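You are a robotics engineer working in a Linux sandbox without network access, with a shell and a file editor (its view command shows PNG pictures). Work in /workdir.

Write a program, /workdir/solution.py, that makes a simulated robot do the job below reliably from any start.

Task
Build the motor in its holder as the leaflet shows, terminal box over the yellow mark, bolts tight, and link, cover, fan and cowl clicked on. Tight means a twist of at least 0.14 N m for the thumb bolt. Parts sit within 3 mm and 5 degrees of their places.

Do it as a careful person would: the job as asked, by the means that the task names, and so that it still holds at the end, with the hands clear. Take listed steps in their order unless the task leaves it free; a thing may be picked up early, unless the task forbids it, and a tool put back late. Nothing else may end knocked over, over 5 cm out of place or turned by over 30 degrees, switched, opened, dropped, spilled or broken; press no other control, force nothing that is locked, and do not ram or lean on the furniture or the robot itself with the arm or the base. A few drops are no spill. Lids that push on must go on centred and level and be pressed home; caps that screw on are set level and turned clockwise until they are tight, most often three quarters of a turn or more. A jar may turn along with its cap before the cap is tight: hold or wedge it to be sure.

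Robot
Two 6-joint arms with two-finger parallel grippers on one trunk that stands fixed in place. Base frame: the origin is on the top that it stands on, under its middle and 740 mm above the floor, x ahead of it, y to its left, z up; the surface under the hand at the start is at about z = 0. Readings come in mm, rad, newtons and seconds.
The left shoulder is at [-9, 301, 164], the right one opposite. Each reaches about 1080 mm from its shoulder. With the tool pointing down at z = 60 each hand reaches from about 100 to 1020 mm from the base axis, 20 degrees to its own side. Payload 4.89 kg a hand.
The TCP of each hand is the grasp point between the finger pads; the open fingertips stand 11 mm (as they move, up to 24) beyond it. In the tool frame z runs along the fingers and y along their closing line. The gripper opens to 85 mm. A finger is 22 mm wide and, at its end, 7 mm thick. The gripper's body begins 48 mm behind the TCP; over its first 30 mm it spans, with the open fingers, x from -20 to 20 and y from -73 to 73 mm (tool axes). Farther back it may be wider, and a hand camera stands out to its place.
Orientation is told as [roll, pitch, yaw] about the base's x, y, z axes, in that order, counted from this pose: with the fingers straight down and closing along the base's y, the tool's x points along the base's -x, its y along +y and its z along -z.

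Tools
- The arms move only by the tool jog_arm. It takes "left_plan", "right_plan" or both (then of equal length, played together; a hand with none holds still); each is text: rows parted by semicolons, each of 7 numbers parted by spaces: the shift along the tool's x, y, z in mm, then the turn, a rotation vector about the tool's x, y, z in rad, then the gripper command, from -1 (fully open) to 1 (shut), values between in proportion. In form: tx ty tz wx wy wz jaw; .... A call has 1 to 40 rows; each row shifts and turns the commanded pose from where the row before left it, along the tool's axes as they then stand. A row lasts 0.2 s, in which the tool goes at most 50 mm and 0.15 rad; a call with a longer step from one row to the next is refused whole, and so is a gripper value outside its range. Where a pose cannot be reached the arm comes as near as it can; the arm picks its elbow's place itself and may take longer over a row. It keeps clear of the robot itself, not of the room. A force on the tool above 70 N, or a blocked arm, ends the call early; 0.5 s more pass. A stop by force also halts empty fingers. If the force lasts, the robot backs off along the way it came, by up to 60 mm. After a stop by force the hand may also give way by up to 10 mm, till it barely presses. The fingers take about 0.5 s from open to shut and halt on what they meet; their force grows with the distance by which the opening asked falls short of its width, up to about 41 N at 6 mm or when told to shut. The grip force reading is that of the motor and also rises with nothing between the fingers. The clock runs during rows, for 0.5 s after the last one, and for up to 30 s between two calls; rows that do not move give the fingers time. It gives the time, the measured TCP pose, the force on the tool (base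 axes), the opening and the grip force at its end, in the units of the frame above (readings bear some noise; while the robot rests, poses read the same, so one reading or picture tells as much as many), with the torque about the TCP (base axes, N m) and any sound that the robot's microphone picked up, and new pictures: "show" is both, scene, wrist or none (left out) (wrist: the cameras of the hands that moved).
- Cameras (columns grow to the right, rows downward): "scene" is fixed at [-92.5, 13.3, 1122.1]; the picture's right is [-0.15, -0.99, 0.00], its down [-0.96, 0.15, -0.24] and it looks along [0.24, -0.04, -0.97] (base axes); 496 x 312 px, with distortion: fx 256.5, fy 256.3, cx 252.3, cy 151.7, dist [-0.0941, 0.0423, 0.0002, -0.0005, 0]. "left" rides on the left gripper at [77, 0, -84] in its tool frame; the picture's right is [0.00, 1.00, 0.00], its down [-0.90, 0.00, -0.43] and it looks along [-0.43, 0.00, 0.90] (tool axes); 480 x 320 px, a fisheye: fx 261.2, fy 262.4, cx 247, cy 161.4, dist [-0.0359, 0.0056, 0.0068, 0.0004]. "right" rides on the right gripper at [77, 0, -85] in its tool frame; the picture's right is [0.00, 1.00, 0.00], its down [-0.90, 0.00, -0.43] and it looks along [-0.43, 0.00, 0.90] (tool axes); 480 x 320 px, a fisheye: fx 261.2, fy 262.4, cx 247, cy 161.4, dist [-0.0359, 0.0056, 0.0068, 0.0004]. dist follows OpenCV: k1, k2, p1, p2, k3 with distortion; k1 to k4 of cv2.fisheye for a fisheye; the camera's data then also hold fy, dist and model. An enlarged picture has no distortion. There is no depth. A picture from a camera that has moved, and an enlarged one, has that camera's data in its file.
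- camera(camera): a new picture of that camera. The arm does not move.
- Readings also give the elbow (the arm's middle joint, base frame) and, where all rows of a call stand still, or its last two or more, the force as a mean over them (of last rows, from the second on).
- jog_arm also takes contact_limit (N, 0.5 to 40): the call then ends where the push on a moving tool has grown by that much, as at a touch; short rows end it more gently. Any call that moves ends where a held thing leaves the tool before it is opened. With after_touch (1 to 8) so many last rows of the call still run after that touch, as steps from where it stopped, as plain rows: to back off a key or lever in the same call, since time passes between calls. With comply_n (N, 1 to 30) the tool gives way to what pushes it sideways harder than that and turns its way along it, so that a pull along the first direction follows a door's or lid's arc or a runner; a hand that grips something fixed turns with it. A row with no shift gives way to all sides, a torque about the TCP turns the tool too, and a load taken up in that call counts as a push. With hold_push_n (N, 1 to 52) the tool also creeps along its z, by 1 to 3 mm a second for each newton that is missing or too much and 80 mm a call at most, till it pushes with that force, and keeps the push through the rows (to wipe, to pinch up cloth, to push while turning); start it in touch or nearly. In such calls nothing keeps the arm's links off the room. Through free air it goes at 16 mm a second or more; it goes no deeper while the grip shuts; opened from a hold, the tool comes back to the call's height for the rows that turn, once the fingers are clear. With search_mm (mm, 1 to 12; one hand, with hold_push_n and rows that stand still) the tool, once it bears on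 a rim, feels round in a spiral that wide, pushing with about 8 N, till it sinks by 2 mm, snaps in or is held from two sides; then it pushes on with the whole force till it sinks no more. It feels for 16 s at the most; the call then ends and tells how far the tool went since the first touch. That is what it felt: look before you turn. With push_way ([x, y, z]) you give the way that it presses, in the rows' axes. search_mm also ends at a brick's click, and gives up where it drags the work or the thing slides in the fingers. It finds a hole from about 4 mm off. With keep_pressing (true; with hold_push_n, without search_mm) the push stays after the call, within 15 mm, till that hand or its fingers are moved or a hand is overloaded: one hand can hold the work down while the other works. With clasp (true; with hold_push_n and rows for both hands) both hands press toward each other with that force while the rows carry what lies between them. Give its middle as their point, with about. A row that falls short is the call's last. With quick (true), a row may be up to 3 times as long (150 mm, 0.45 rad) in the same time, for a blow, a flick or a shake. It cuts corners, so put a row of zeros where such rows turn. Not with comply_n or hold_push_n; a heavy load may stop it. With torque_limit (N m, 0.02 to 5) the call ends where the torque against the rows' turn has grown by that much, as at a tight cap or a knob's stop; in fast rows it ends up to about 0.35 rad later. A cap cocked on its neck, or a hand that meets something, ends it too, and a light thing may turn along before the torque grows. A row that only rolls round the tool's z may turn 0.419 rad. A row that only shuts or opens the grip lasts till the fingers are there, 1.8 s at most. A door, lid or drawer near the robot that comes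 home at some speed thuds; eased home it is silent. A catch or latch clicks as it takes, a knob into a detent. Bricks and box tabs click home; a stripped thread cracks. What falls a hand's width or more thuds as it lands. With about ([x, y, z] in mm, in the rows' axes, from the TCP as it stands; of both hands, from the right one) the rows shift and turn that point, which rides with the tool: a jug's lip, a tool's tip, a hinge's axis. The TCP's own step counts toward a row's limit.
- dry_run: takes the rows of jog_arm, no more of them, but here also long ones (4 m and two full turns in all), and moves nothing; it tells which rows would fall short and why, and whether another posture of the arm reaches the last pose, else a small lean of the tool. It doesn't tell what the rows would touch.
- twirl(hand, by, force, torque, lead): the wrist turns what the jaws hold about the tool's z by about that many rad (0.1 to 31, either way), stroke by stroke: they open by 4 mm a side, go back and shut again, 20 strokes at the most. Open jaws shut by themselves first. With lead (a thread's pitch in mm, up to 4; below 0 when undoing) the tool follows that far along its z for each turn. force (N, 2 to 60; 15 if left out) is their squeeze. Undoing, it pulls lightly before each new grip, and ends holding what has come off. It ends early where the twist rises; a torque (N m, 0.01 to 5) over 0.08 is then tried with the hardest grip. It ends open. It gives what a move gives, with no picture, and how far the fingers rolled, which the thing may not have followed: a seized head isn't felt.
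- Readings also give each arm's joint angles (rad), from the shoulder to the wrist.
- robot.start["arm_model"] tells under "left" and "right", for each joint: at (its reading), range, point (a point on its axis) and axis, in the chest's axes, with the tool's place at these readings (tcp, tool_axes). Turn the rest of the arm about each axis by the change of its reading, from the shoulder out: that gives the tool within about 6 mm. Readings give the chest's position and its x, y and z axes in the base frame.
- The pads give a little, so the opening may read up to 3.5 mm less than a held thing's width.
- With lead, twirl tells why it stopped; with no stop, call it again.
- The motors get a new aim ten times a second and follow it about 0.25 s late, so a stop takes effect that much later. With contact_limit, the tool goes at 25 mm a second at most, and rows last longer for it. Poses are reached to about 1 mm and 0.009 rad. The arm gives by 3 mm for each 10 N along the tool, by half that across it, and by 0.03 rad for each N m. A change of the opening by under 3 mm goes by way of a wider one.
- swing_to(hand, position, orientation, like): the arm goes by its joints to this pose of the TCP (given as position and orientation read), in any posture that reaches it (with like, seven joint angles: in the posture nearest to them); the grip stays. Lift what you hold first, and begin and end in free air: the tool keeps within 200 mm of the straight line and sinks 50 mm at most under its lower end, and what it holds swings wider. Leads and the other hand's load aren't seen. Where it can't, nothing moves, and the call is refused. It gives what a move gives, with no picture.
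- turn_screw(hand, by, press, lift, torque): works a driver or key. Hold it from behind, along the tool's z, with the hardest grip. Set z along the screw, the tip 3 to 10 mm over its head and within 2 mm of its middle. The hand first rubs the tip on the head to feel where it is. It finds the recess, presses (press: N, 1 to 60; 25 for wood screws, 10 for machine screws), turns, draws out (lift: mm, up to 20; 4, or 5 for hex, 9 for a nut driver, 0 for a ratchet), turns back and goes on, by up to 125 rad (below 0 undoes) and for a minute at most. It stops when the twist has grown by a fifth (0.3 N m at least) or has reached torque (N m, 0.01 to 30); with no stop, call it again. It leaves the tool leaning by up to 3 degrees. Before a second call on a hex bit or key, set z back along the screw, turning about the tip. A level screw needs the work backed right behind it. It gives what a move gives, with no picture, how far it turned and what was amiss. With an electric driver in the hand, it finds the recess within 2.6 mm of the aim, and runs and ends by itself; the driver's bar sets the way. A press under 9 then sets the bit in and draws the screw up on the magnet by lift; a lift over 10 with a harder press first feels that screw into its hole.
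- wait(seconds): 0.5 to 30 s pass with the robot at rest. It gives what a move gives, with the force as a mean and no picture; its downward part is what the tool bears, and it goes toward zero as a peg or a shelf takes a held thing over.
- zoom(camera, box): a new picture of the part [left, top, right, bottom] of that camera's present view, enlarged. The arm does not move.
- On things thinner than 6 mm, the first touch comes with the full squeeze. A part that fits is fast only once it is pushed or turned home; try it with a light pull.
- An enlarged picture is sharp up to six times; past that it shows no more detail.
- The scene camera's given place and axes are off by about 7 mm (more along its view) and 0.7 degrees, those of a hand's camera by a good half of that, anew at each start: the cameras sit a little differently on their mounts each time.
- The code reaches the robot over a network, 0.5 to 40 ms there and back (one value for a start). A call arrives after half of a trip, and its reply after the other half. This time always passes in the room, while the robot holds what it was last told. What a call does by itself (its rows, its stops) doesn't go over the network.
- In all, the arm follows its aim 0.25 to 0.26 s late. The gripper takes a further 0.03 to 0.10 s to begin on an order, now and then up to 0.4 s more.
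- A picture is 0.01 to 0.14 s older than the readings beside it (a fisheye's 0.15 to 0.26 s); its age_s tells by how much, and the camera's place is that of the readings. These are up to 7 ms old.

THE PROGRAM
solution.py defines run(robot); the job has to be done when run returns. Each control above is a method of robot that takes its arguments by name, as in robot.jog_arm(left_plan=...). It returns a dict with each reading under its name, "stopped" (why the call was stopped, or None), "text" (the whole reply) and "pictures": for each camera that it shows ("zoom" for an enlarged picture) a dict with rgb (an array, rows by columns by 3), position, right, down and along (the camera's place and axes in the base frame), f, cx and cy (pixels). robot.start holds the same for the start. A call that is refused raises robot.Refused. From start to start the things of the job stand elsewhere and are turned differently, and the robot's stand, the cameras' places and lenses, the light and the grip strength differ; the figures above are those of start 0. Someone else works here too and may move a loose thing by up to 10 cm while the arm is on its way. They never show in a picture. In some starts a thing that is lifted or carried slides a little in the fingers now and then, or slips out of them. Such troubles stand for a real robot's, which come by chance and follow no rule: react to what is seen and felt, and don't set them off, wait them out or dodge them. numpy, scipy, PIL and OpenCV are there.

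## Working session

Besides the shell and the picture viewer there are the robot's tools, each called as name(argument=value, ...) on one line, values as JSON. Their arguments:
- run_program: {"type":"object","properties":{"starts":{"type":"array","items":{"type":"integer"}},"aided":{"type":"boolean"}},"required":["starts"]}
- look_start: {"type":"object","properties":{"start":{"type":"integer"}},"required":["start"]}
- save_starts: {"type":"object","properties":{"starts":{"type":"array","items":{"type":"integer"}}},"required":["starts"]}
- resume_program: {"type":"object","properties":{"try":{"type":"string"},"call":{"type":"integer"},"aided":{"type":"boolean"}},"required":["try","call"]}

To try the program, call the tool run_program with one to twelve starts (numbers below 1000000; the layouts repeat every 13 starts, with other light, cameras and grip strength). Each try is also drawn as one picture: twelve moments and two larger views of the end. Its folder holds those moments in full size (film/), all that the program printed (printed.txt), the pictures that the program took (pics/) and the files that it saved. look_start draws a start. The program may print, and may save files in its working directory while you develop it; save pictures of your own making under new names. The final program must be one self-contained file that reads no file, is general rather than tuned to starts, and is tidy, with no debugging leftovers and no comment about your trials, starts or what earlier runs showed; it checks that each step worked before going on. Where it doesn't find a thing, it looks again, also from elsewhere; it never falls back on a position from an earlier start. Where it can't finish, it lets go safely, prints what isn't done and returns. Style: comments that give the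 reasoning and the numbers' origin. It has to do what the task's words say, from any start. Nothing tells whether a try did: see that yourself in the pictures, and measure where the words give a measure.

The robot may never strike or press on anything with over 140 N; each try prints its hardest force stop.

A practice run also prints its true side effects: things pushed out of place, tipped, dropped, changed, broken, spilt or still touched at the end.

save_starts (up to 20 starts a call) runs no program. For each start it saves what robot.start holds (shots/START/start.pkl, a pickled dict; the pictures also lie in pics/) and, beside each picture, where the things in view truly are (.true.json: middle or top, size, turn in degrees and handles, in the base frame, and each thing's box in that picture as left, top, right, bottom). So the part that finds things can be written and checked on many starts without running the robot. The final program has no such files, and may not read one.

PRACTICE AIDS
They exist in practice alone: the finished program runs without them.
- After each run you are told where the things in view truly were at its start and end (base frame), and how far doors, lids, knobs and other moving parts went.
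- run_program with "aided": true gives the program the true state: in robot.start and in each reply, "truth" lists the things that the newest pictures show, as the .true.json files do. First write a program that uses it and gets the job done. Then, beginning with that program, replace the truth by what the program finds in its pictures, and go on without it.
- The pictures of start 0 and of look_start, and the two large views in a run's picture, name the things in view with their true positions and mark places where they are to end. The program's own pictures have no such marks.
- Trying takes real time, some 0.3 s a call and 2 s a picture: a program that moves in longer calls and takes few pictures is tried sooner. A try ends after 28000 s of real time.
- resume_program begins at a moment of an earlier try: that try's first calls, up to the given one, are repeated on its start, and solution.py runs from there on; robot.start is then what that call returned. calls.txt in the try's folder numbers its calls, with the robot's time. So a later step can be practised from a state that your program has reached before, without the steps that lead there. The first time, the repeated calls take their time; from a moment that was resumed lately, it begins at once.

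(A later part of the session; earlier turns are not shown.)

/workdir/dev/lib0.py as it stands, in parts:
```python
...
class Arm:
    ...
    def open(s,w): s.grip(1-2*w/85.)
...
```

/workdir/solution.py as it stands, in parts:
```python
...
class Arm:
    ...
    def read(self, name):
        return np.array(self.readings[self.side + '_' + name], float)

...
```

```bash
cd /workdir && cat src/f_job.py
```

```text
# ---------------------------------------------------------------------------
# The job
# ---------------------------------------------------------------------------

# One way to handle a part. grip: the tool's pose in the part's frame; target: where the part is
# put; final: the target is its seat, not a place on the table where it is to be gripped anew.
Handling = collections.namedtuple('Handling', 'arm turn width grip target final')


class Job(Bench):

    def __init__(self, robot):
        super().__init__(robot)
        self.vacant = []            # places on the table that big parts have left
        self.tight = False

    def seat(self, part):
        """Where the part has to go: its ideal seat, moved along with its host where they meet."""
        ideal = self.holder @ part.seat
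        if part.host is None:
            return ideal
        mouth = part.host.play @ raised(ideal, part.entry)
        return pose(*mouth[:2, 3], ideal[2, 3], yaw_of(mouth))

    # Choosing a grip

    def near_leaflet(self, balls):
        """How far the balls reach into where the leaflet may stand: 170 mm or more behind the
        holder, leaning back by 35 degrees."""
        _, y, z = apply(inv(self.holder), balls[:, :3]).T
        return max((y - 0.7 * z + 1.2 * balls[:, 3]).max() - 160, 0)

    def awkwardness(self, arm, part, T, width):
        """A cost for having the open hand at T, and for the way down to it."""
        hand, around = hand_balls(width + 12), self.around(arm)
        clearance = min(arm.clearance(raised(T, dz), hand, around) for dz in (0, 50, 100))
        if clearance < -5:
            return np.inf
        room = self.room(T, hand, part)
        return (max(35 - clearance, 0) ** 2 / 8 + 4 * max(15 - room, 0) + 1000 * (room < 1)
                + self.near_leaflet(moved_balls(T, hand)))

    def handlings(self, part, targets, final):
        """The ways to bring the part from its place to one of the targets, each with a cost."""
        costs, ways = {}, []

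        def cost_at(arm, T, width):
            key = arm, width, (np.round(T, 2) + 0.0).tobytes()
            if key not in costs:
                costs[key] = self.awkwardness(arm, part, T, width)
            return costs[key]

        for lean, arm, (turn, width) in itertools.product((0, 12, -12, 24, -24, 45, -45), self.arms,
                                                          part.widths.items()):
            cost = 5 * abs(lean) + 25 * (arm is not self.arm) + 30 * part.tried.count((arm, turn))
            pick = part.place @ part.grip(turn, lean)
            if any(way[0] < cost - 120 for way in ways) or abs(pick[2, 1]) > 0.3 or pick[2, 2] > -0.6:
                continue
            # The fingertips' corners stay 1.5 mm over the table.
            corners = [[x, y * (width / 2 + 12), tip_reach(width)] for x in (-11, 11) for y in (-1, 1)]
            pick = raised(pick, max(1.5 - apply(pick, corners)[:, 2].min(), 0))
            grip, cost = inv(part.place) @ pick, cost + cost_at(arm, pick, width)
            for target, spin in itertools.product(targets if cost < np.inf else (),
                                                  range(0, 360, (part.shape.period or 30) if final else 45)):
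                target = target @ pose(yaw=spin * DEG)
                to_put = cost_at(arm, raised(target, part.drop + 5) @ grip, width)
                if to_put < 1000:
                    turning = np.abs(np.diff([arm.coordinates(T)[3] for T in (arm.aim, pick, target @ grip)]))
                    ways.append((cost + to_put + turning.sum(), Handling(arm, turn, width, grip, target, final)))
        return ways

    def choose(self, part):
        """The best handling that dry_run agrees to. If a part is hard to get at, or lies so that no
        grip suits its seat, it is first stood on a free place, turned as it will be fitted."""
        seat = self.seat(part)
        ways = self.handlings(part, [seat], True)
        if part.shape.height < 50 and not any(cost < 200 for cost, _ in ways):
            spots = [pose(*xy, 0, yaw_of(seat)) for xy in self.vacant]
            spots = [T for T in spots if self.room(T, np.array([[0, 0, 10, 35]]), part) > 0
                     and norm((T - part.place)[:3, 3]) > 5]
            ways += [(cost + 150, way) for cost, way in self.handlings(part, spots, False)
                     if abs(wrap(yaw_of(way.target) - yaw_of(seat), np.pi)) < 1]
        for _, way in sorted(ways, key=lambda way: way[0])[:60]:
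            self.take(way.arm)
            way.arm.opening = way.width + 12
            try:
                routes = [self.route(self.above(part, T, way)) + [T @ way.grip] for T in (part.place, way.target)]
            except Trouble:
                continue
            if all(way.arm.can_go(route) for route in routes):
                part.tried.append((way.arm, way.turn))
                return way
        raise Trouble('neither hand can get at it')

    def above(self, part, T, way):
        """The tool over the part at T, with a good view of it past the fingers."""
        tool = at_height(T @ way.grip, max(part.shape.top(T) + 45, 72))
        while self.room(tool, hand_balls(way.width + 12)) < 14:
            tool = raised(tool, 10)
        return tool

    # Seeing a part

    def look_at(self, part, T, reach):
        shape = part.shape
        return self.look(apply(T, [0, 0, 0.65 * shape.height]), max(shape.radius, 0.45 * shape.height) + reach + 4)

    def match(self, view, part, guesses, reach, shift, lift, tilt=0.0, turn=0.0):
        """The part's pose in a close picture, and the share of its edges met. A true match gives
        0.55 to 0.95. The last four arguments tell how far the pose may change in each way."""
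        upright_and_round = not part.shape.period and tilt_of(guesses[0]) < 20 * DEG
        spread = [shift, shift, lift, tilt, tilt, 0 if upright_and_round else turn]
        return locate(view, part.shape, guesses, reach, spread, self.things(part))

    def sight_loose(self, part):
        """Where exactly the part is, or None if it is not near the place where it was last seen."""
        shape, fallen = part.shape, len(part.tried) > 1
        reach = 25 if fallen else 14
        view = self.look_at(part, part.place, reach)
        T, share = self.match(view, part, shape.turnings(part.place, 6), reach, 5, 0, turn=0.1)
        if fallen:
            for rest in part.rests():
                guesses = shape.turnings(pose(*apply(part.place, shape.middle)[:2]) @ rest, 6)
                T, share = max((T, share), self.match(view, part, guesses, reach, 5, 0, turn=0.1), key=lambda m: m[1])
            # It may have come to lie on something.
            free, better = self.match(view, part, [raised(T, dz) for dz in (0, 4, 8)], 8, 5, 5, 0.2, 0.1)
            if better > share + 0.1:
                T, share = free, better
        return T if share > 0.45 else None

    def sight_held(self, part, held):
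        """The part's pose in the tool frame as the hand's camera sees it, or None."""
        view = self.look_at(part, self.arm.measured() @ held, 6)
        T, share = self.match(view, part, [view.tool @ held], 3, 2, 2, 0.05, 0.03)
        return inv(view.tool) @ T if share > 0.4 else None

    def sight_slid(self, part, seen):
        """Like sight_held, for a part that may have slid since it was seen. Its weight draws it
        straight down, so any other move has to fit the picture clearly better."""
        view = self.look_at(part, self.arm.measured() @ seen, 8)
        guesses = [raised(view.tool @ seen, -dz) for dz in (0, 3, 6, 9)]
        T, share = self.match(view, part, guesses, 1, 0, 4)
        free, better = self.match(view, part, guesses, 6, 2, 2, 0.1, 0.03)
        if better > share + 0.15:
            T, share = free, better
        return inv(view.tool) @ T if share > 0.35 else seen

    def sight_fitted(self, part, seat):
        """Look at a part that has been let go in its seat. True if it sits as it should."""
        view = self.look_at(part, seat, 8)
        T, share = self.match(view, part, [raised(seat, dz) for dz in (0, 3, 6, 10)], 6, 2, 2, 0.03, 0.03)
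        if share < 0.4:
            # A part that the fingers took all the way was felt to get there.
            part.place = None if part.drop else seat
            return not part.drop
        part.place, high = T, (T - seat)[2, 3]
        limit = 0.5 if part.drop else 1.0       # of the task's 3 mm and 5 degrees
        if abs(high) > 3 * limit or tilt_of(T) > 5 * DEG * limit:
            return False
        # Distance is what one picture tells least well, so take the height from the seat.
        ray = apply(T, [0, 0, part.shape.height]) - view.camera[:3, 3]
        part.place = pose(*(-high * ray / ray[2])) @ T
        return True

    # Handling a part

    def check_hold(self, way):
        if not self.arm.holds(way.width):
            raise Trouble('it is not in the fingers (%.1f mm)' % self.arm.width())

    def pick(self, part, way):
        """Grip the part and lift it off its pin or out of its hole. Gives its pose in the tool
        frame, and that pose as seen."""
        arm, T = self.arm, part.place @ way.grip
        arm.settle(at_height(T, part.shape.top(part.place) + 30))
        if arm.lower(T[2, 3], step=3) and arm.aim[2, 3] > T[2, 3] + 4:
            raise Trouble('the fingers met something')
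        arm.set_opening(0)
        self.check_hold(way)
        # The fingers centre the part and turn it square; along their faces it stays where it was.
        held = inv(way.grip)
        held[[0, 2], 3] = (inv(arm.measured()) @ part.place)[[0, 2], 3]
        seen = self.sight_held(part, held)
        arm.move(raised(arm.aim, 40), step=12)
        self.check_hold(way)
        return held, seen

    def insert(self, part, way, held, seen):
        """Bring the held part to its seat; it is there when it has sunk far enough (and clicked)."""
        arm, force = self.arm, 18 if part.click else 8       # the catches take at 6 to 12 N
        arm.heard = ''
        for _ in range(3):
            self.travel(raised(way.target, part.entry + 18) @ inv(held), (part, held))
            self.check_hold(way)
            if seen is not None:
                now = self.sight_slid(part, seen)
                held, seen = now @ inv(seen) @ held, now
            home = way.target @ inv(held)
            deep_enough = home[2, 3] + part.drop + 2.5
            arm.settle(raised(home, part.entry + 4))
            arm.lower(home[2, 3] - 4)
            arm.press(force)
            self.check_hold(way)
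            if arm.aim[2, 3] > deep_enough and 'snap' not in arm.heard:
                arm.feel_in(force + 2)
            if 'snap' in arm.heard if part.click else arm.aim[2, 3] < deep_enough:
                return
            arm.move(at_height(arm.aim, home[2, 3] + part.entry + 18), step=6)
        raise Trouble('it would not go in')

    def set_down(self, part, place, held):
        arm, T = self.arm, place @ inv(held)
        self.travel(raised(T, 50), (part, held))
        arm.settle(raised(T, 36))
        arm.lower(T[2, 3] - 4)
        part.place = place

    def let_go(self, width):
        """Open a little, and rise until there is room to open wide."""
        arm, swept = self.arm, np.vstack([hand_balls(opening) for opening in range(10, 86, 15)])
        arm.set_opening(width + 10)
        T = raised(arm.aim, 30)
        while self.room(T, swept) < 14:
            T = raised(T, 5)
        arm.move(T, step=20)
        arm.set_opening(85)

    def carry(self, part, way):
        """Pick the part up and put it where the handling says. If that fails while it is held, it
        is put back. If it fell, it is looked for first under the hand."""
        arm, origin = self.arm, part.place
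        try:
            held, seen = self.pick(part, way)
            if way.final:
                self.insert(part, way, held, seen)
                part.place = way.target
            else:
                self.set_down(part, way.target, held)
        except Trouble:
            if arm.holds(way.width):
                self.set_down(part, origin, inv(way.grip))
            else:
                below = [T for T in (origin, way.target) if norm((T @ way.grip - arm.aim)[:2, 3]) < 20]
                part.place = below[0] if below else None
            raise
        finally:
            self.let_go(way.width)
        if part.shape.radius > 40 and origin[2, 3] < 1:
            self.vacant.append(origin[:2, 3])

    def tamp(self, part, seat):
        """Press a ring that has stuck aslant down with the fingertips, on both sides of the shaft."""
        arm = self.arm
        arm.opening = 13
        T = pose(*apply(seat, [0, 0, part.shape.height + tip_reach(13)]), yaw_of(arm.aim @ DOWN)) @ DOWN
        arm.settle(at_height(T, arm.aim[2, 3] + 10))
        arm.lower(T[2, 3] - 3)
        arm.press(10)
        self.let_go(3)

    def attempt(self, part):
        """One go at a part. True once it is fitted."""
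        if part.place is None:
            self.survey()
        if part.place is None:
            raise Trouble('it is nowhere to be seen')
        way = self.choose(part)
        self.travel(self.above(part, part.place, way))
        expected, part.place = part.place, self.sight_loose(part)
        if part.place is None:
            self.misses.append((part.shape, expected))
            raise Trouble('it is not where it was seen')
        seat = way.target if way.final else self.seat(part)
        in_seat = part.drop and norm((part.place - seat)[:3, 3]) < 5       # too deep for the fingers
        if not in_seat:
            if norm(as_vector(inv(expected) @ part.place)[3:]) > 15 * DEG:
                return False        # it lies otherwise than the grip was chosen for
            self.carry(part, way)
            if not way.final:
                return False
        seated = self.sight_fitted(part, seat)
        if part.drop and not seated and part.place is not None:
            self.tamp(part, seat)
            seated = self.sight_fitted(part, seat)
        if not (seated or part.click):
            raise Trouble('it does not sit right')
        spin = pose(yaw=yaw_of(seat) - yaw_of(self.seat(part)))
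        part.play = part.place @ inv(self.holder @ part.seat @ spin)
        return True

    # The bolts

    def over_bolt(self, bolt):
        """Bring the open fingers round the bolt's head, in the middle of the widest turn that the
        hand has room for there, and give that turn. Their tips stay over the rear shield's rim."""
        arm, hand, around = self.arm, hand_balls(30), self.around(self.arm)
        x, y, top = apply(bolt.place, [0, 0, BOLT.height])
        poses = [pose(x, y, top - 7 + tip_reach(20), yaw * DEG) @ DOWN for yaw in range(0, 360, 10)]
        poses.sort(key=lambda T: arm.coordinates(T)[3])
        runs = itertools.groupby(poses, key=lambda T: arm.clearance(T, hand, around) > 15)
        free = max((list(run) for clear, run in runs if clear), key=len, default=[])
        if len(free) < 12:
            raise Trouble('the %s hand has no room to turn it' % arm.side)
        T = free[len(free) // 2]
        arm.opening = 32
        self.travel(raised(T, 30))
        arm.settle(raised(T, 12))
        if arm.lower(T[2, 3], step=3) and arm.aim[2, 3] > T[2, 3] + 2:
            raise Trouble('the fingers met something')
        return (len(free) - 2) * 10 * DEG

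    def run_down(self, bolt):
        """Give the bolt 3.5 of its 4 turns (1 mm each) in long strokes with a light grip."""
        arm, total = self.arm, 3.5 * 2 * np.pi
        strokes = int(np.ceil(total / self.over_bolt(bolt)))
        sweep = total / strokes

        def roll(angle, sink=0.0, **options):
            n = int(np.ceil(abs(angle) / 0.4))
            return arm.follow([arm.aim @ pose(0, 0, sink * i / n, angle * i / n) for i in range(1, n + 1)], **options)

        for stroke in range(strokes):
            roll(-sweep if stroke else -sweep / 2)
            arm.set_opening(15.5)
            stop = roll(sweep, sweep / (2 * np.pi), torque_limit=0.2)
            arm.set_opening(29)
            if stop:
                break
        self.let_go(20)
        bolt.place = raised(bolt.place, -3.5)

    def tighten(self, bolt):
        """Turn the bolt until it takes 0.2 N m: the 0.14 asked for, and twice the reading's noise
        on top. Gives how far it still turned."""
        arm = self.arm
        self.over_bolt(bolt)
        reply = arm.call('twirl', hand=arm.side, by=9, force=15, torque=0.2, lead=1.0)
        arm.aim = arm.measured()
        self.let_go(20)
        if 'torque asked for' not in (reply['stopped'] or ''):
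            raise Trouble('the %s is not tight yet' % bolt.name)
        if not self.sight_fitted(bolt, raised(self.seat(bolt), -4)):
            raise Trouble('the %s has not gone down' % bolt.name)
        return float(reply['fingers rolled'])

    def fasten(self, bolts):
        """One bolt done up alone levers the rear shield out of its seat, so both are run down first.
        Then they are tightened in turn until one of them no longer gives."""
        for bolt in reversed(bolts):
            self.run_down(bolt)
        other_is_tight = False
        for bolt in bolts * 5:
            try:
                self.tight = abs(self.tighten(bolt)) < 0.3 and other_is_tight
                other_is_tight = True
            except Trouble as trouble:
                print(trouble)
                other_is_tight = False
            if self.tight:
                return
        raise Trouble('the bolts do not get tight')

    # The whole of it

    def fit(self, part):
        for _ in range(10):
            try:
                if self.attempt(part):
                    print('%s: fitted' % part.name)
                    return
            except (Trouble, self.robot.Refused) as trouble:
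                print('%s: %s' % (part.name, trouble))
        raise Trouble('the %s could not be fitted' % part.name)

    def build(self):
        bolts = [p for p in self.parts if p.shape is BOLT]
        for part in self.parts:
            self.fit(part)
            if part is bolts[-1]:
                self.fasten(bolts)
                print('bolts: tight')

    def stand_clear(self):
        if self.arm:
            self.arm.follow(self.arm.path([at_height(self.arm.aim, max(self.arm.aim[2, 3], 300))]))


def run(robot):
    job = Job(robot)
    try:
        job.build()
        print('The motor is built.')
    except (Trouble, robot.Refused) as trouble:
        missing = [p.name for p in job.parts if p.play is None] + ['tightening the bolts'] * (not job.tight)
        print('Stopped: %s. Not done: %s.' % (trouble, ', '.join(missing)))
    job.stand_clear()
```

```bash
cd /workdir && cat dev/hooks.py dev/dbg.py; cat tools/common.py
```

```text
# ---- development only: log every fit ----
_locate=locate
_fits=None
def locate(view,shape,guesses,reach,spread,others=()):
    global _fits
    t=_time.process_time()
    T,share=_locate(view,shape,guesses,reach,spread,others)
    nm=lambda s:[k for k,v in globals().items() if v is s][0]
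    f=_sys._getframe(1);why=f.f_back.f_code.co_name;job=f.f_locals['self'];part=f.f_locals.get('part')
    _fits=_fits or open('fits.pkl','wb')
    _pickle.dump(dict(n=job.robot.n,why=why,part=part and part.name,shape=nm(shape),guesses=guesses,reach=reach,spread=spread,others=[(nm(s),P) for s,P in others],T=T,share=share,mount=view.mount,holder=job.holder),_fits);_fits.flush()
    print('  FIT',why,nm(shape),'share %.2f'%share,'at',T[:3,3],'d',(T-guesses[0])[:3,3],'rot',as_vector(T@inv(guesses[0]))[3:]/DEG,'cpu %.1f'%(_time.process_time()-t))
    return T,share
_cal=Bench.calibrate
def _c(s):
    _cal(s);print('  CAL',s.arm.side,as_vector(inv(MOUNT)@s.arm.mount)*[1,1,1,57.3,57.3,57.3],s.holder[:2,3],yaw_of(s.holder)/DEG)
Bench.calibrate=_c
_ch=Job.choose
def _c2(s,part):
    t=_time.process_time();w=_ch(s,part);g=w.grip
    print('  CHOOSE',part.name,s.arm.side,w.turn,'' if w.final else 'RELOCATE','lean %.0f'%(tilt_of(g@DOWN)/DEG),'cost %.0f %.0f'%(s.awkwardness(s.arm,part,part.place@g,w.width),s.awkwardness(s.arm,part,raised(w.target,part.drop+5)@g,w.width)),'cpu %.1f'%(_time.process_time()-t));return w
Job.choose=_c2

# ---- development only ----
import sys as _sys, pickle as _pickle, time as _time
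class _Rec:
    def __init__(s,robot):
        s._r=robot;s.start=robot.start;s.Refused=robot.Refused;s.n=0;s.f=open('log.pkl','wb');s.truth={}
        s._t(robot.start)
    def _t(s,r):
        if 'truth' in r: s.truth=r['truth']
    def __getattr__(s,name):
        def f(**k):
            r=getattr(s._r,name)(**k);s.n+=1;s._t(r)
            q=dict(r)
            if q.get('pictures'):
                q['pictures']={c:dict(p,rgb=cv2.imencode('.png',np.asarray(p['rgb'],np.uint8))[1]) for c,p in q['pictures'].items()}
            _pickle.dump((s.n,name,k,q),s.f);s.f.flush()
            side=k.get('hand') or ('left' if 'left_plan' in k else 'right')
            if side+'_position' in r:
                ex=' | '.join(l[:150] for l in r['text'].split('\n') if not l.startswith(('left_','right_','chest','clock','pictures','left joints','right joints','force stops')))
                print('   #%d %.0fs %s %s'%(s.n,r['clock'],name[:5],side[0]),r[side+'_position'],r[side+'_orientation'],'F',r.get(side+'_mean force',r[side+'_force']),'T',r[side+'_ft_torque'],'w',r[side+'_grip_width'],r[side+'_gripper_force'],{a:b for a,b in k.items() if 'plan' not in a} or '',ex)
            else: print('   #%d %s'%(s.n,name),k if name!='dry_run' else r['text'][:150])
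            return r
        return f
_run=run
def run(robot):
    real=_sys.stdout
    _sys.stdout=open("out.txt","w",buffering=1)
    np.set_printoptions(precision=2,suppress=True,linewidth=200)
    t=_time.time()
    try: _run(_Rec(robot))
    finally:
        print('real time %.0f cpu %.0f'%(_time.time()-t,_time.process_time()))
        _sys.stdout=real
        print(''.join([l for l in open('out.txt') if not l.startswith(' ')][-6:])[-700:])
import pickle,glob,sys,os,json,re,time,collections
import numpy as np, cv2
np.set_printoptions(precision=2,suppress=True,linewidth=200)
for _f in sorted(glob.glob('/workdir/src/*.py')): exec(compile(open(_f).read(),_f,'exec'))
def rundir(run,start=None): return glob.glob('/workdir/runs/%03d_start%s'%(run,'*' if start is None else start))[0]
def starts(run): return sorted(int(d.split('start')[-1]) for d in glob.glob('/workdir/runs/%03d_start*'%run))
def load(run,start=None):
    f=open(rundir(run,start)+'/log.pkl','rb');out={};last={}
    while True:
        try:n,name,k,r=pickle.load(f)
        except Exception:break
        if 'left_position' in r:last=r
        r['name']=name;r['args']=k;r['last']=last;out[n]=r
    return out
def pic(r):
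    p=dict(list(r['pictures'].values())[0]);p['rgb']=cv2.imdecode(p['rgb'],1);return p
def vw(r,mounts=None):
    s=r['args']['camera'];v=View(pic(r),r['last'][s+'_position'],mounts[s] if mounts else MOUNT,r['last'][s+'_grip_width']);v.side=s;return v
def overlay(v,items,sc=2,others=(),gain=1.4):
    im=cv2.resize(np.clip(v.picture['rgb'][...,::-1]*float(gain),0,255).astype(np.uint8),None,fx=sc,fy=sc,interpolation=cv2.INTER_CUBIC if sc>=1 else cv2.INTER_AREA)
    for sh,T in items:
        uv,n,s=sh.drawn(v,T,others)
        for u in uv[s]: cv2.circle(im,tuple(np.round(((u+.5)*sc-.5)*16).astype(int)),int(12*max(sc,1)),(255,0,255),-1,cv2.LINE_AA,4)
    return im
def label(im,t):
    cv2.putText(im,t,(3,14),0,.45,(0,255,255),1);return im
def mont(ims,cols,out='/workdir/tmp/a.png'):
    h=max(i.shape[0] for i in ims);w=max(i.shape[1] for i in ims)
    M=np.zeros(((len(ims)+cols-1)//cols*h,cols*w,3),np.uint8)
    for k,i in enumerate(ims): M[k//cols*h:k//cols*h+i.shape[0],k%cols*w:k%cols*w+i.shape[1]]=i
    cv2.imwrite(out,M)
def truth0(layout):
    th={}
    for f in glob.glob(f'/workdir/shots/{layout%13}/pics/*.true.json'):
        for t in json.load(open(f))['things']: th[(t['name'],tuple(t['centre']))]=t
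    return list(th.values())
def tpose(t):
    T=pose(*t['centre'][:2],t['foot_top_z'][0],t['yaw']*DEG)
    return T@pose(0,12.5) if 'stator' in t['name'] else T
KIND={'drive shield':DRIVE_SHIELD,'ball bearing':BEARING,'small stator':STATOR,'delta link':LINK,'terminal cover':COVER,'rotor':ROTOR,'spacer sleeve':SLEEVE,'rear shield':REAR_SHIELD,'thumb bolt':BOLT,'fan':FAN,'fan cowl':COWL,'drilled block':BLOCK,'holder':HOLDER}
FLOOR={'ball bearing':13,'spacer sleeve':13,'rotor':4,'thumb bolt':4}
def fits(run,start):
    out=[]
    try:f=open(rundir(run,start)+'/fits.pkl','rb')
    except OSError:return out
    while True:
        try:out.append(pickle.load(f))
        except Exception:return out
def fview(L,f):
    r=L[f['n']];return vw(r,{r['args']['camera']:f['mount']})
def ftruth(L,f):
    c=[t for t in L[f['n']].get('truth',[]) if KIND.get(t['name']) is globals()[f['shape']]]
    return min(c,key=lambda t:norm((tpose(t)-f['T'])[:3,3])) if c else None
```

```bash
cd /workdir && cat src/*.py dev/hooks.py dev/dbg.py > solution.py && python -c "import ast;ast.parse(open('solution.py').read())" && cat tmp/det.py && cat tools/fitrep.py && df -h /workdir | tail -1 && du -sh runs
```

```text
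exec(open('/workdir/tools/common.py').read())
from multiprocessing import Pool
MID=[(x,y*s) for s in (-1,1) for y in (70,-270) for x in (70,310)]
def one(s):
    L=load(21,s);V=[vw(r) for r in L.values() if r['name']=='zoom']
    th={(t['name'],tuple(t['centre'])):t for r in L.values() for t in r.get('truth',[])}
    th.update({(t['name'],tuple(t['centre'])):t for t in truth0(s)})
    out={k:[] for k in KIND};t=time.process_time()
    for i,(v,m) in enumerate(zip(V,MID)):
        for k,sh in KIND.items(): out[k]+=[(a,T,i) for a,T in candidates(v,m,230,sh,FLOOR.get(k,0))]
    return s,out,list(th.values()),time.process_time()-t
if __name__=='__main__':
    cv2.setNumThreads(1)
    with Pool(2) as p:R=p.map(one,starts(21))
    pickle.dump(R,open('/workdir/tmp/det.pkl','wb'));print('cpu',R[0][3])
    for k in KIND:
        row=[]
        for s,out,th,_ in R:
            tr=[tpose(t) for t in th if t['name']==k] or [max(out[k],key=lambda c:c[0])[1]]
            hit=lambda T,P:norm((T-P)[:2,3])<16 and (not KIND[k].period or abs(wrap(yaw_of(T)-yaw_of(P),KIND[k].period*DEG))<.3)
            good=min(max([a for a,T,i in out[k] if hit(T,P)]+[0]) for P in tr);bad=max([a for a,T,i in out[k] if not any(hit(T,P) for P in tr)]+[0])
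            row.append('%2d/%2d%s'%(good*100,bad*100,'!' if bad>good*.8 else ' '))
        print('%-14s'%k,' '.join(row))
exec(open('/workdir/tools/common.py').read())
run=int(sys.argv[1]);rows=collections.defaultdict(list)
for s in starts(run):
    L=load(run,s)
    for f in fits(run,s):
        t=ftruth(L,f) if f['part'] else None
        e=(f['T']-tpose(t))[:3,3] if t else [np.nan]*3
        rows[f['shape'],f['why']].append('%d:%2d(%.1f,%.1f,%.1f|%.0f)'%(s,f['share']*100,*e,tilt_of(f['T'])/DEG) if t else '%d:%2d'%(s,f['share']*100))
for k in sorted(rows):print(k[0][:6],k[1][6:10],' '.join(rows[k]))
/dev/vda        252G  1.8G   80G   3% /
399M	runs
```

run_program(starts=[0,2,6,7], aided=true)

```text
start 0: the program ran to its end; ended at 520 s after 331 calls; force stops 1, the hardest at 96 N; side effects: none; picture: runs/023_start0/film.png
truly, at the start (base frame, mm): drive shield middle [78.0, 100.0, 9.0], turned -81.0 degrees; ball bearing middle [273.0, 279.0, 17.0], turned -101.0 degrees; small stator middle [214.0, 134.0, 20.0], turned -71.0 degrees; rotor middle [343.0, -231.0, 58.0], turned -91.0 degrees; spacer sleeve middle [375.0, 260.0, 18.0], turned -101.0 degrees; ball bearing middle [324.0, 270.0, 17.0], turned -101.0 degrees; rear shield middle [74.0, -129.0, 13.0], turned -110.0 degrees; thumb bolt middle [344.0, -175.0, 42.0], turned -91.0 degrees; thumb bolt middle [342.0, -287.0, 42.0], turned -91.0 degrees; terminal cover middle [123.0, 265.0, 13.0], turned -126.0 degrees; fan middle [186.0, -231.0, 9.0], turned -96.0 degrees; fan cowl middle [232.0, -339.0, 13.0], turned -60.0 degrees; safety goggles middle [528.0, -490.0, 37.0], turned -105.0 degrees; leaflet middle [515.0, -84.0, 133.0], turned -87.0 degrees; drilled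 block middle [343.0, -231.0, 17.0], turned -91.0 degrees; bearing plate middle [324.0, 270.0, 9.0], turned -101.0 degrees
truly, at the end (base frame, mm): drive shield middle [198.0, -30.0, 43.0], turned -90.0 degrees; ball bearing middle [273.0, 280.0, 17.0], turned -100.0 degrees; small stator middle [185.0, -29.0, 68.0], turned -90.0 degrees; rotor middle [183.0, -16.0, 102.0], turned -69.0 degrees; spacer sleeve middle [375.0, 261.0, 18.0], turned -100.0 degrees; ball bearing middle [197.0, -29.0, 52.0], turned -93.0 degrees; rear shield middle [74.0, -129.0, 13.0], turned -110.0 degrees; thumb bolt middle [344.0, -175.0, 42.0], turned -91.0 degrees; thumb bolt middle [342.0, -287.0, 42.0], turned -91.0 degrees; terminal cover middle [156.0, -29.0, 79.0], turned -90.0 degrees; fan middle [186.0, -231.0, 9.0], turned -96.0 degrees; fan cowl middle [232.0, -339.0, 13.0], turned -60.0 degrees; drilled block middle [343.0, -231.0, 17.0], turned -91.0 degrees
rotor: it is not where it was seen
rotor: it is not where it was seen
rotor: neither hand can get at it
rotor: neither hand can get at it
Stopped: the rotor could not be fitted. Not done: rotor, sleeve, second bearing, rear shield, first bolt, second bolt, fan, cowl, tightening the bolts.
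real time 892 cpu 70

start 2: the program ran to its end; ended at 423 s after 215 calls; force stops 0; side effects: none; picture: runs/023_start2/film.png
truly, at the start (base frame, mm): drive shield middle [5.0, 111.0, 9.0], turned -87.0 degrees; ball bearing middle [280.0, 269.0, 17.0], turned -75.0 degrees; small stator middle [187.0, 140.0, 20.0], turned -55.0 degrees; rotor middle [306.0, -216.0, 58.0], turned -106.0 degrees; spacer sleeve middle [381.0, 295.0, 18.0], turned -75.0 degrees; ball bearing middle [330.0, 282.0, 17.0], turned -75.0 degrees; rear shield middle [28.0, -182.0, 13.0], turned -113.0 degrees; thumb bolt middle [322.0, -162.0, 42.0], turned -106.0 degrees; thumb bolt middle [290.0, -270.0, 42.0], turned -106.0 degrees; delta link middle [123.0, 303.0, 10.0], turned -51.0 degrees; terminal cover middle [144.0, 248.0, 13.0], turned -73.0 degrees; fan middle [131.0, -174.0, 9.0], turned -76.0 degrees; fan cowl middle [239.0, -375.0, 13.0], turned -94.0 degrees; safety goggles middle [528.0, -490.0, 37.0], turned -105.0 degrees; leaflet middle [514.0, -26.0, 133.0], turned -92.0 degrees
truly, at the end (base frame, mm): drive shield middle [-31.0, 93.0, 9.0], turned -74.0 degrees; ball bearing middle [280.0, 269.0, 17.0], turned -75.0 degrees; small stator middle [187.0, 140.0, 20.0], turned -55.0 degrees; rotor middle [306.0, -216.0, 58.0], turned -106.0 degrees; spacer sleeve middle [381.0, 295.0, 18.0], turned -75.0 degrees; ball bearing middle [330.0, 282.0, 17.0], turned -75.0 degrees; rear shield middle [28.0, -182.0, 13.0], turned -113.0 degrees; thumb bolt middle [322.0, -162.0, 42.0], turned -106.0 degrees; thumb bolt middle [290.0, -270.0, 42.0], turned -106.0 degrees; delta link middle [123.0, 303.0, 10.0], turned -51.0 degrees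; terminal cover middle [144.0, 248.0, 13.0], turned -73.0 degrees; fan middle [131.0, -174.0, 9.0], turned -76.0 degrees; fan cowl middle [239.0, -375.0, 13.0], turned -94.0 degrees; bearing plate middle [330.0, 282.0, 9.0], turned -75.0 degrees
drive shield: it is not where it was seen
drive shield: it is nowhere to be seen
drive shield: it is nowhere to be seen
drive shield: it is nowhere to be seen
Stopped: the drive shield could not be fitted. Not done: drive shield, first bearing, stator, link, cover, rotor, sleeve, second bearing, rear shield, first bolt, second bolt, fan, cowl, tightening the bolts.
real time 608 cpu 132

start 6: the program ran to its end; ended at 292 s after 186 calls; force stops 0; side effects: none; picture: runs/023_start6/film.png
truly, at the start (base frame, mm): drive shield middle [25.0, 166.0, 9.0], turned -109.0 degrees; ball bearing middle [191.0, 340.0, 17.0], turned -87.0 degrees; small stator middle [207.0, 181.0, 20.0], turned -73.0 degrees; rotor middle [348.0, -92.0, 58.0], turned -82.0 degrees; spacer sleeve middle [295.0, 345.0, 18.0], turned -87.0 degrees; ball bearing middle [243.0, 342.0, 17.0], turned -87.0 degrees; rear shield middle [13.0, -171.0, 13.0], turned -104.0 degrees; thumb bolt middle [340.0, -36.0, 42.0], turned -82.0 degrees; thumb bolt middle [355.0, -147.0, 42.0], turned -82.0 degrees; delta link middle [118.0, 203.0, 10.0], turned -104.0 degrees; fan middle [120.0, -172.0, 9.0], turned -127.0 degrees; fan cowl middle [234.0, -317.0, 13.0], turned -89.0 degrees; leaflet middle [504.0, -1.0, 133.0], turned -88.0 degrees; safety goggles middle [528.0, -440.0, 37.0], turned -105.0 degrees; drilled block middle [347.0, -92.0, 17.0], turned -82.0 degrees
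truly, at the end (base frame, mm): drive shield middle [198.0, 20.0, 43.0], turned -90.0 degrees; ball bearing middle [198.0, 20.0, 52.0], turned -87.0 degrees; small stator middle [186.0, 21.0, 68.0], turned -90.0 degrees; rotor middle [348.0, -92.0, 58.0], turned -82.0 degrees; spacer sleeve middle [295.0, 345.0, 18.0], turned -87.0 degrees; ball bearing middle [243.0, 342.0, 17.0], turned -87.0 degrees; rear shield middle [13.0, -171.0, 13.0], turned -104.0 degrees; thumb bolt middle [340.0, -36.0, 42.0], turned -82.0 degrees; thumb bolt middle [355.0, -147.0, 42.0], turned -82.0 degrees; delta link middle [157.0, 21.0, 77.0], turned -90.0 degrees; terminal cover middle [218.0, 185.0, 13.0], turned -45.0 degrees; fan middle [120.0, -172.0, 9.0], turned -127.0 degrees; fan cowl middle [234.0, -317.0, 13.0], turned -89.0 degrees; bearing plate middle [243.0, 342.0, 9.0], turned -87.0 degrees; leaflet middle [504.0, -1.0, 133.0], turned -88.0 degrees; drilled block middle [347.0, -92.0, 17.0], turned -82.0 degrees
drive shield: fitted
first bearing: fitted
stator: fitted
link: fitted
Stopped: the cover could not be fitted. Not done: cover, rotor, sleeve, second bearing, rear shield, first bolt, second bolt, fan, cowl, tightening the bolts.
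real time 393 cpu 43

start 7: the program ran to its end; ended at 709 s after 459 calls; force stops 0; side effects: none; picture: runs/023_start7/film.png
truly, at the start (base frame, mm): drive shield middle [66.0, 153.0, 9.0], turned -70.0 degrees; ball bearing middle [201.0, 392.0, 17.0], turned -89.0 degrees; small stator middle [218.0, 221.0, 20.0], turned -72.0 degrees; rotor middle [279.0, -54.0, 58.0], turned -127.0 degrees; spacer sleeve middle [305.0, 395.0, 18.0], turned -89.0 degrees; ball bearing middle [253.0, 393.0, 17.0], turned -89.0 degrees; rear shield middle [59.0, -111.0, 13.0], turned -109.0 degrees; thumb bolt middle [313.0, -9.0, 42.0], turned -127.0 degrees; thumb bolt middle [246.0, -99.0, 42.0], turned -127.0 degrees; delta link middle [137.0, 254.0, 10.0], turned -60.0 degrees; terminal cover middle [126.0, 304.0, 13.0], turned -78.0 degrees; fan middle [155.0, -147.0, 9.0], turned -65.0 degrees; fan cowl middle [183.0, -267.0, 13.0], turned -121.0 degrees; leaflet middle [478.0, 138.0, 133.0], turned -94.0 degrees; safety goggles middle [528.0, -390.0, 37.0], turned -105.0 degrees; drilled block middle [279.0, -54.0, 17.0], turned -127.0 degrees
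truly, at the end (base frame, mm): drive shield middle [198.0, 70.0, 43.0], turned -89.0 degrees; ball bearing middle [198.0, 70.0, 92.0], turned -89.0 degrees; small stator middle [185.0, 70.0, 68.0], turned -89.0 degrees; rotor middle [198.0, 70.0, 68.0], turned -127.0 degrees; spacer sleeve middle [197.0, 70.0, 83.0], turned -86.0 degrees; ball bearing middle [198.0, 70.0, 52.0], turned -90.0 degrees; rear shield middle [198.0, 70.0, 97.0], turned -90.0 degrees; thumb bolt middle [198.0, 30.0, 82.0], turned -152.0 degrees; thumb bolt middle [197.0, 110.0, 82.0], turned 172.0 degrees; delta link middle [157.0, 70.0, 77.0], turned -89.0 degrees; terminal cover middle [157.0, 70.0, 79.0], turned -89.0 degrees; fan middle [198.0, 70.0, 115.0], turned -67.0 degrees; fan cowl middle [198.0, 70.0, 117.0], turned -122.0 degrees; drilled block middle [279.0, -54.0, 17.0], turned -127.0 degrees; leaflet middle [478.0, 138.0, 133.0], turned -94.0 degrees; bearing plate middle [253.0, 393.0, 9.0], turned -89.0 degrees
second bolt: fitted
bolts: tight
fan: fitted
cowl: fitted
The motor is built.
real time 1333 cpu 44
```

```bash
cd /workdir && grep -v -E '^   #' runs/023_start0/out.txt | cut -c1-190 | sed -n '10,100p'
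```

```text
  CAL left [ 1.17  0.48  4.59 -0.5  -0.03  0.44] [197.64 -30.09] -90.50723086581336
  CHOOSE drive shield left 180  lean 0 cost 0 14 cpu 0.2
  FIT sight_loose DRIVE_SHIELD share 0.84 at [78.46 99.96  0.  ] d [-1.54 -2.54  0.  ] rot [ 0.   -0.   88.52] cpu 0.5
  FIT sight_held DRIVE_SHIELD share 0.74 at [ 78.62 100.09   0.01] d [0.2  0.16 0.01] rot [0.18 0.4  0.05] cpu 0.1
  FIT sight_slid DRIVE_SHIELD share 0.81 at [200.12 -29.68  74.73] d [0.   0.   0.02] rot [ 0. -0. -0.] cpu 0.1
  FIT sight_slid DRIVE_SHIELD share 0.82 at [200.2  -29.57  74.58] d [ 0.09  0.12 -0.13] rot [ 0.37 -0.34 -0.01] cpu 0.2
  FIT sight_fitted DRIVE_SHIELD share 0.87 at [197.67 -29.5   34.04] d [0.03 0.59 0.04] rot [ 0.34 -0.02  0.04] cpu 0.2
drive shield: fitted
  CHOOSE first bearing left 30  lean 0 cost 0 16 cpu 0.8
  FIT sight_loose BEARING share 0.92 at [324.5 269.7  13. ] d [ 3.25 -2.8  -0.  ] rot [0. 0. 0.] cpu 0.1
  FIT sight_held BEARING share 0.91 at [324.04 270.41  13.49] d [ 0.06 -0.15  0.49] rot [ 0.56  0.42 -0.  ] cpu 0.1
  FIT sight_slid BEARING share 0.88 at [196.39 -28.39  72.36] d [ 0.05 -0.09 -0.03] rot [0. 0. 0.] cpu 0.1
  FIT sight_slid BEARING share 0.90 at [196.4  -28.33  72.3 ] d [ 0.06 -0.03 -0.09] rot [-0.18 -0.02  0.  ] cpu 0.1
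  FIT sight_fitted BEARING share 0.95 at [197.58 -30.24  47.92] d [-0.09 -0.66 -0.08] rot [-0.25  0.37  0.  ] cpu 0.1
first bearing: fitted
  CHOOSE stator left 150  lean 0 cost 0 0 cpu 0.1
  FIT sight_loose STATOR share 0.90 at [225.86 137.82  -0.  ] d [21.97  0.66 -0.  ] rot [  0.     0.   178.09] cpu 0.5
  FIT sight_held STATOR share 0.84 at [225.91 137.69  -0.15] d [ 0.13 -0.1  -0.15] rot [0.1  0.24 0.28] cpu 0.1
  FIT sight_slid STATOR share 0.93 at [198.77 -28.55  72.75] d [ 0. -0. -0.] rot [-0. -0.  0.] cpu 0.1
  FIT sight_slid STATOR share 0.93 at [198.77 -28.43  72.64] d [ 0.    0.11 -0.11] rot [0.08 0.05 0.05] cpu 0.1
  FIT sight_fitted STATOR share 0.92 at [197.45 -30.13  47.65] d [-0.22 -0.53 -0.35] rot [0.03 0.48 0.29] cpu 0.1
stator: fitted
  CHOOSE link right 180 RELOCATE lean 12 cost 43 0 cpu 0.9
  FIT sight_loose LINK share 0.53 at [ 41.67 283.28   0.  ] d [ 3.51 -3.17  0.  ] rot [   0.   -0. -177.] cpu 0.7
  FIT sight_held LINK share 0.55 at [ 39.78 281.38   2.01] d [-1.14 -2.24  2.01] rot [-3.12  1.17 -0.26] cpu 0.0
  CHOOSE link right 90  lean 0 cost 0 28 cpu 0.1
  FIT sight_loose LINK share 0.77 at [227.33 138.47   0.  ] d [ 4.45 -2.36  0.  ] rot [ -0.    -0.   179.63] cpu 0.8
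  FIT sight_loose LINK share 0.76 at [227.33 138.47   0.  ] d [2.96 3.37 0.  ] rot [ 0.   -0.   44.41] cpu 0.8
  FIT sight_loose LINK share 0.46 at [220.42 132.81  10.9 ] d [-18.7  -4.4   0. ] rot [  -0.     -0.   -135.49] cpu 0.7
  FIT sight_loose LINK share 0.57 at [218.43 147.35   8.1 ] d [-5.94 22.77  0.  ] rot [  -0.     -0.   -134.42] cpu 0.7
  FIT sight_loose LINK share 0.61 at [220.21 149.81  10.9 ] d [10.59 12.6  -0.  ] rot [  0.    -0.   -45.38] cpu 0.7
  FIT sight_loose LINK share 0.53 at [218.37 147.49   7.95] d [-6.   -6.59 -0.  ] rot [-0.   0.  45.3] cpu 0.8
  FIT sight_loose LINK share 0.78 at [227.58 138.33  -0.48] d [ 0.25 -0.14 -0.48] rot [ 0.14 -0.2   0.09] cpu 0.1
  FIT sight_held LINK share 0.85 at [228.14 138.79  -0.55] d [ 0.07 -0.42 -0.56] rot [0.62 0.41 0.09] cpu 0.0
  FIT sight_slid LINK share 0.88 at [155.38 -30.34  91.31] d [-0.   -0.   -0.03] rot [ 0.  0. -0.] cpu 0.1
  FIT sight_slid LINK share 0.89 at [155.04 -30.33  92.17] d [-0.34  0.01  0.83] rot [-0.02 -0.54 -0.12] cpu 0.1
  FIT sight_fitted LINK share 0.74 at [157.48 -30.55  66.84] d [ 1.14 -0.35 -0.16] rot [ 0.51 -0.85  0.26] cpu 0.1
link: fitted
  CHOOSE cover right 90  lean 0 cost 3 24 cpu 0.1
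  FIT sight_loose COVER share 0.76 at [122.99 265.41  -0.  ] d [ 2.99 -7.09 -0.  ] rot [ 0.    0.   94.29] cpu 0.3
  FIT sight_held COVER share 0.71 at [124.99 263.8    2.54] d [ 2.16 -1.47  2.55] rot [ 0.07 -0.23 -0.26] cpu 0.0
  FIT sight_slid COVER share 0.51 at [157.98 -30.9  105.98] d [-0.   -0.05  0.04] rot [-0.  0. -0.] cpu 0.1
  FIT sight_slid COVER share 0.86 at [155.04 -30.68 103.51] d [-2.94  0.18 -2.43] rot [-0.48  2.06  0.27] cpu 0.1
  FIT sight_slid COVER share 0.90 at [159.3  -30.42 106.42] d [ 0.   -0.   -0.01] rot [-0. -0. -0.] cpu 0.1
  FIT sight_slid COVER share 0.90 at [159.23 -30.41 106.28] d [-0.07  0.01 -0.15] rot [ 0.03 -0.06 -0.02] cpu 0.1
  FIT sight_fitted COVER share 0.95 at [155.91 -30.2   65.56] d [-0.55  0.01 -0.44] rot [-0.32  1.97 -0.14] cpu 0.1
cover: fitted
  CHOOSE rotor right 150  lean 0 cost 0 37 cpu 1.0
  FIT sight_loose ROTOR share 0.75 at [ 342.87 -231.19    4.  ] d [ 1.   -5.57 -0.  ] rot [-0.  0. -0.] cpu 0.1
  FIT sight_held ROTOR share 0.83 at [ 342.78 -230.92    3.97] d [ 0.03  0.38 -0.03] rot [ 0.15  0.3  -0.  ] cpu 0.1
  FIT sight_slid ROTOR share 0.77 at [198.46 -29.36  79.13] d [-0.   -0.   -0.04] rot [-0.  0. -0.] cpu 0.1
  FIT sight_slid ROTOR share 0.75 at [195.65 -25.84  77.46] d [-2.81  3.52 -1.72] rot [ 1.44  0.7  -0.  ] cpu 0.1
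  FIT sight_fitted ROTOR share 0.73 at [200.31 -33.69  18.56] d [ 2.86 -3.36  4.56] rot [-0.65 -0.33 -0.  ] cpu 0.1
rotor: it does not sit right
  CHOOSE rotor right 180  lean 0 cost 40 37 cpu 1.0
  FIT sight_loose ROTOR share 0.68 at [200.62 -32.11  18.56] d [0.31 1.58 0.  ] rot [ 0. -0.  0.] cpu 0.1
  FIT sight_loose ROTOR share 0.64 at [191.83 -30.51   4.  ] d [-8.    2.23  0.  ] rot [ 0. -0. -0.] cpu 0.1
  FIT sight_loose ROTOR share 0.63 at [148.52  35.98  15.87] d [-135.09   68.72    0.  ] rot [  0.    -0.   118.22] cpu 0.3
  FIT sight_loose ROTOR share 0.43 at [170.41  21.24  -0.98] d [-110.34   53.98   -0.  ] rot [ -0.    -0.   106.89] cpu 0.3
  FIT sight_loose ROTOR share 0.73 at [199.22 -31.66  15.71] d [-1.4   0.45 -2.85] rot [ 0.19 -0.12  0.  ] cpu 0.1
  FIT sight_held ROTOR share 0.63 at [205.98 -33.22  18.01] d [ 5.54 -1.05 -0.55] rot [-0.46 -1.98  0.  ] cpu 0.1
  FIT sight_slid ROTOR share 0.47 at [203.65 -31.39  79.33] d [-0.01 -0.26 -0.01] rot [-0.  0. -0.] cpu 0.1
  FIT sight_slid ROTOR share 0.78 at [194.43 -29.12  74.57] d [-9.23  2.01 -4.77] rot [0.82 2.55 0.  ] cpu 0.1
  FIT sight_slid ROTOR share 0.63 at [201.07 -33.07  77.6 ] d [0.01 0.25 2.22] rot [-0.  0. -0.] cpu 0.1
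  FIT sight_slid ROTOR share 0.76 at [203.43 -33.84  77.39] d [ 2.36 -0.52  2.01] rot [-0.42 -1.4   0.  ] cpu 0.1
  FIT sight_slid ROTOR share 0.61 at [201.7  -32.18  78.92] d [0.   0.25 2.73] rot [ 0. -0.  0.] cpu 0.1
  FIT sight_slid ROTOR share 0.76 at [203.52 -34.14  76.54] d [ 1.82 -1.7   0.35] rot [-0.95 -2.34 -0.  ] cpu 0.1
rotor: it would not go in
  CHOOSE rotor right 210  lean 0 cost 40 37 cpu 1.0
  FIT sight_loose ROTOR share 0.39 at [209.78 -35.91  18.56] d [ 9.16 -3.8   0.  ] rot [ 0. -0.  0.] cpu 0.1
  FIT sight_loose ROTOR share 0.40 at [194.51 -32.14   4.  ] d [-5.63 -0.98 -0.  ] rot [0. 0. 0.] cpu 0.1
  FIT sight_loose ROTOR share 0.62 at [121.83   2.92  15.87] d [-162.09   34.08   -0.  ] rot [ -0.     0.   148.01] cpu 0.3
  FIT sight_loose ROTOR share 0.42 at [ 91.64 -15.4   -0.98] d [-189.42   15.76   -0.  ] rot [ -0.    -0.   166.29] cpu 0.3
  FIT sight_loose ROTOR share 0.64 at [123.07   5.36  17.04] d [1.24 2.44 1.17] rot [ 0.48  0.9  -2.09] cpu 0.1
  CHOOSE rotor right 0  lean 45 cost 1104 31 cpu 0.1
  FIT sight_loose ROTOR share 0.64 at [139.38  23.63  15.87] d [-124.56  109.49   -0.  ] rot [ -0.     0.   172.33] cpu 0.3
  FIT sight_loose ROTOR share 0.40 at [191.06 -49.88   4.  ] d [-1.82 -8.42 -0.  ] rot [-0.  0. -0.] cpu 0.1
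  FIT sight_loose ROTOR share 0.62 at [145.76  30.15  15.87] d [-130.9    71.61   -0.  ] rot [ -0.     0.   131.25] cpu 0.3
  FIT sight_loose ROTOR share 0.38 at [253.74 -93.81  -0.98] d [-20.07 -52.34  -0.  ] rot [ -0.     0.   -49.37] cpu 0.3
  FIT sight_loose ROTOR share 0.66 at [139.45  23.71  15.12] d [ 0.07  0.08 -0.74] rot [-0.37 -0.46 -0.66] cpu 0.1
rotor: stopped in row 4 (right hand): the force on the tool passed its limit at 96 N (the readings are from after the stop); the commanded pose is now the measured one
  CHOOSE rotor left 0  lean 45 cost 1120 30 cpu 0.1
  FIT sight_loose ROTOR share 0.41 at [119.25  30.87  15.87] d [-149.11  114.18    0.  ] rot [  -0.      0.   -179.27] cpu 0.3
  FIT sight_loose ROTOR share 0.45 at [198.28 -28.69   4.  ] d [-5.59  1.15 -0.  ] rot [ 0. -0.  0.] cpu 0.1
  FIT sight_loose ROTOR share 0.43 at [121.41  29.07  15.87] d [-166.24   58.91    0.  ] rot [  0.    -0.   141.24] cpu 0.3
  FIT sight_loose ROTOR share 0.01 at [263.94 -38.08  -0.98] d [-20.85  -8.24   0.  ] rot [  0.    -0.   -11.91] cpu 0.3
  FIT sight_loose ROTOR share 0.53 at [204.64 -33.25  13.35] d [ 6.36 -4.57  9.35] rot [ 0.34 -0.37 -0.  ] cpu 0.1
  CHOOSE rotor left 330  lean 0 cost 1076 37 cpu 1.4
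  FIT sight_loose ROTOR share 0.45 at [197.82 -30.29   4.  ] d [-0.46 -1.61 -0.  ] rot [ 0.  0. -0.] cpu 0.1
  FIT sight_loose ROTOR share 0.45 at [197.82 -30.29   4.  ] d [-0.46 -1.61 -0.  ] rot [ 0.  0. -0.] cpu 0.1
  FIT sight_loose ROTOR share 0.00 at [251.99 -96.66  15.87] d [-30.07 -67.98   0.  ] rot [ -0.    -0.   -53.85] cpu 0.3
```

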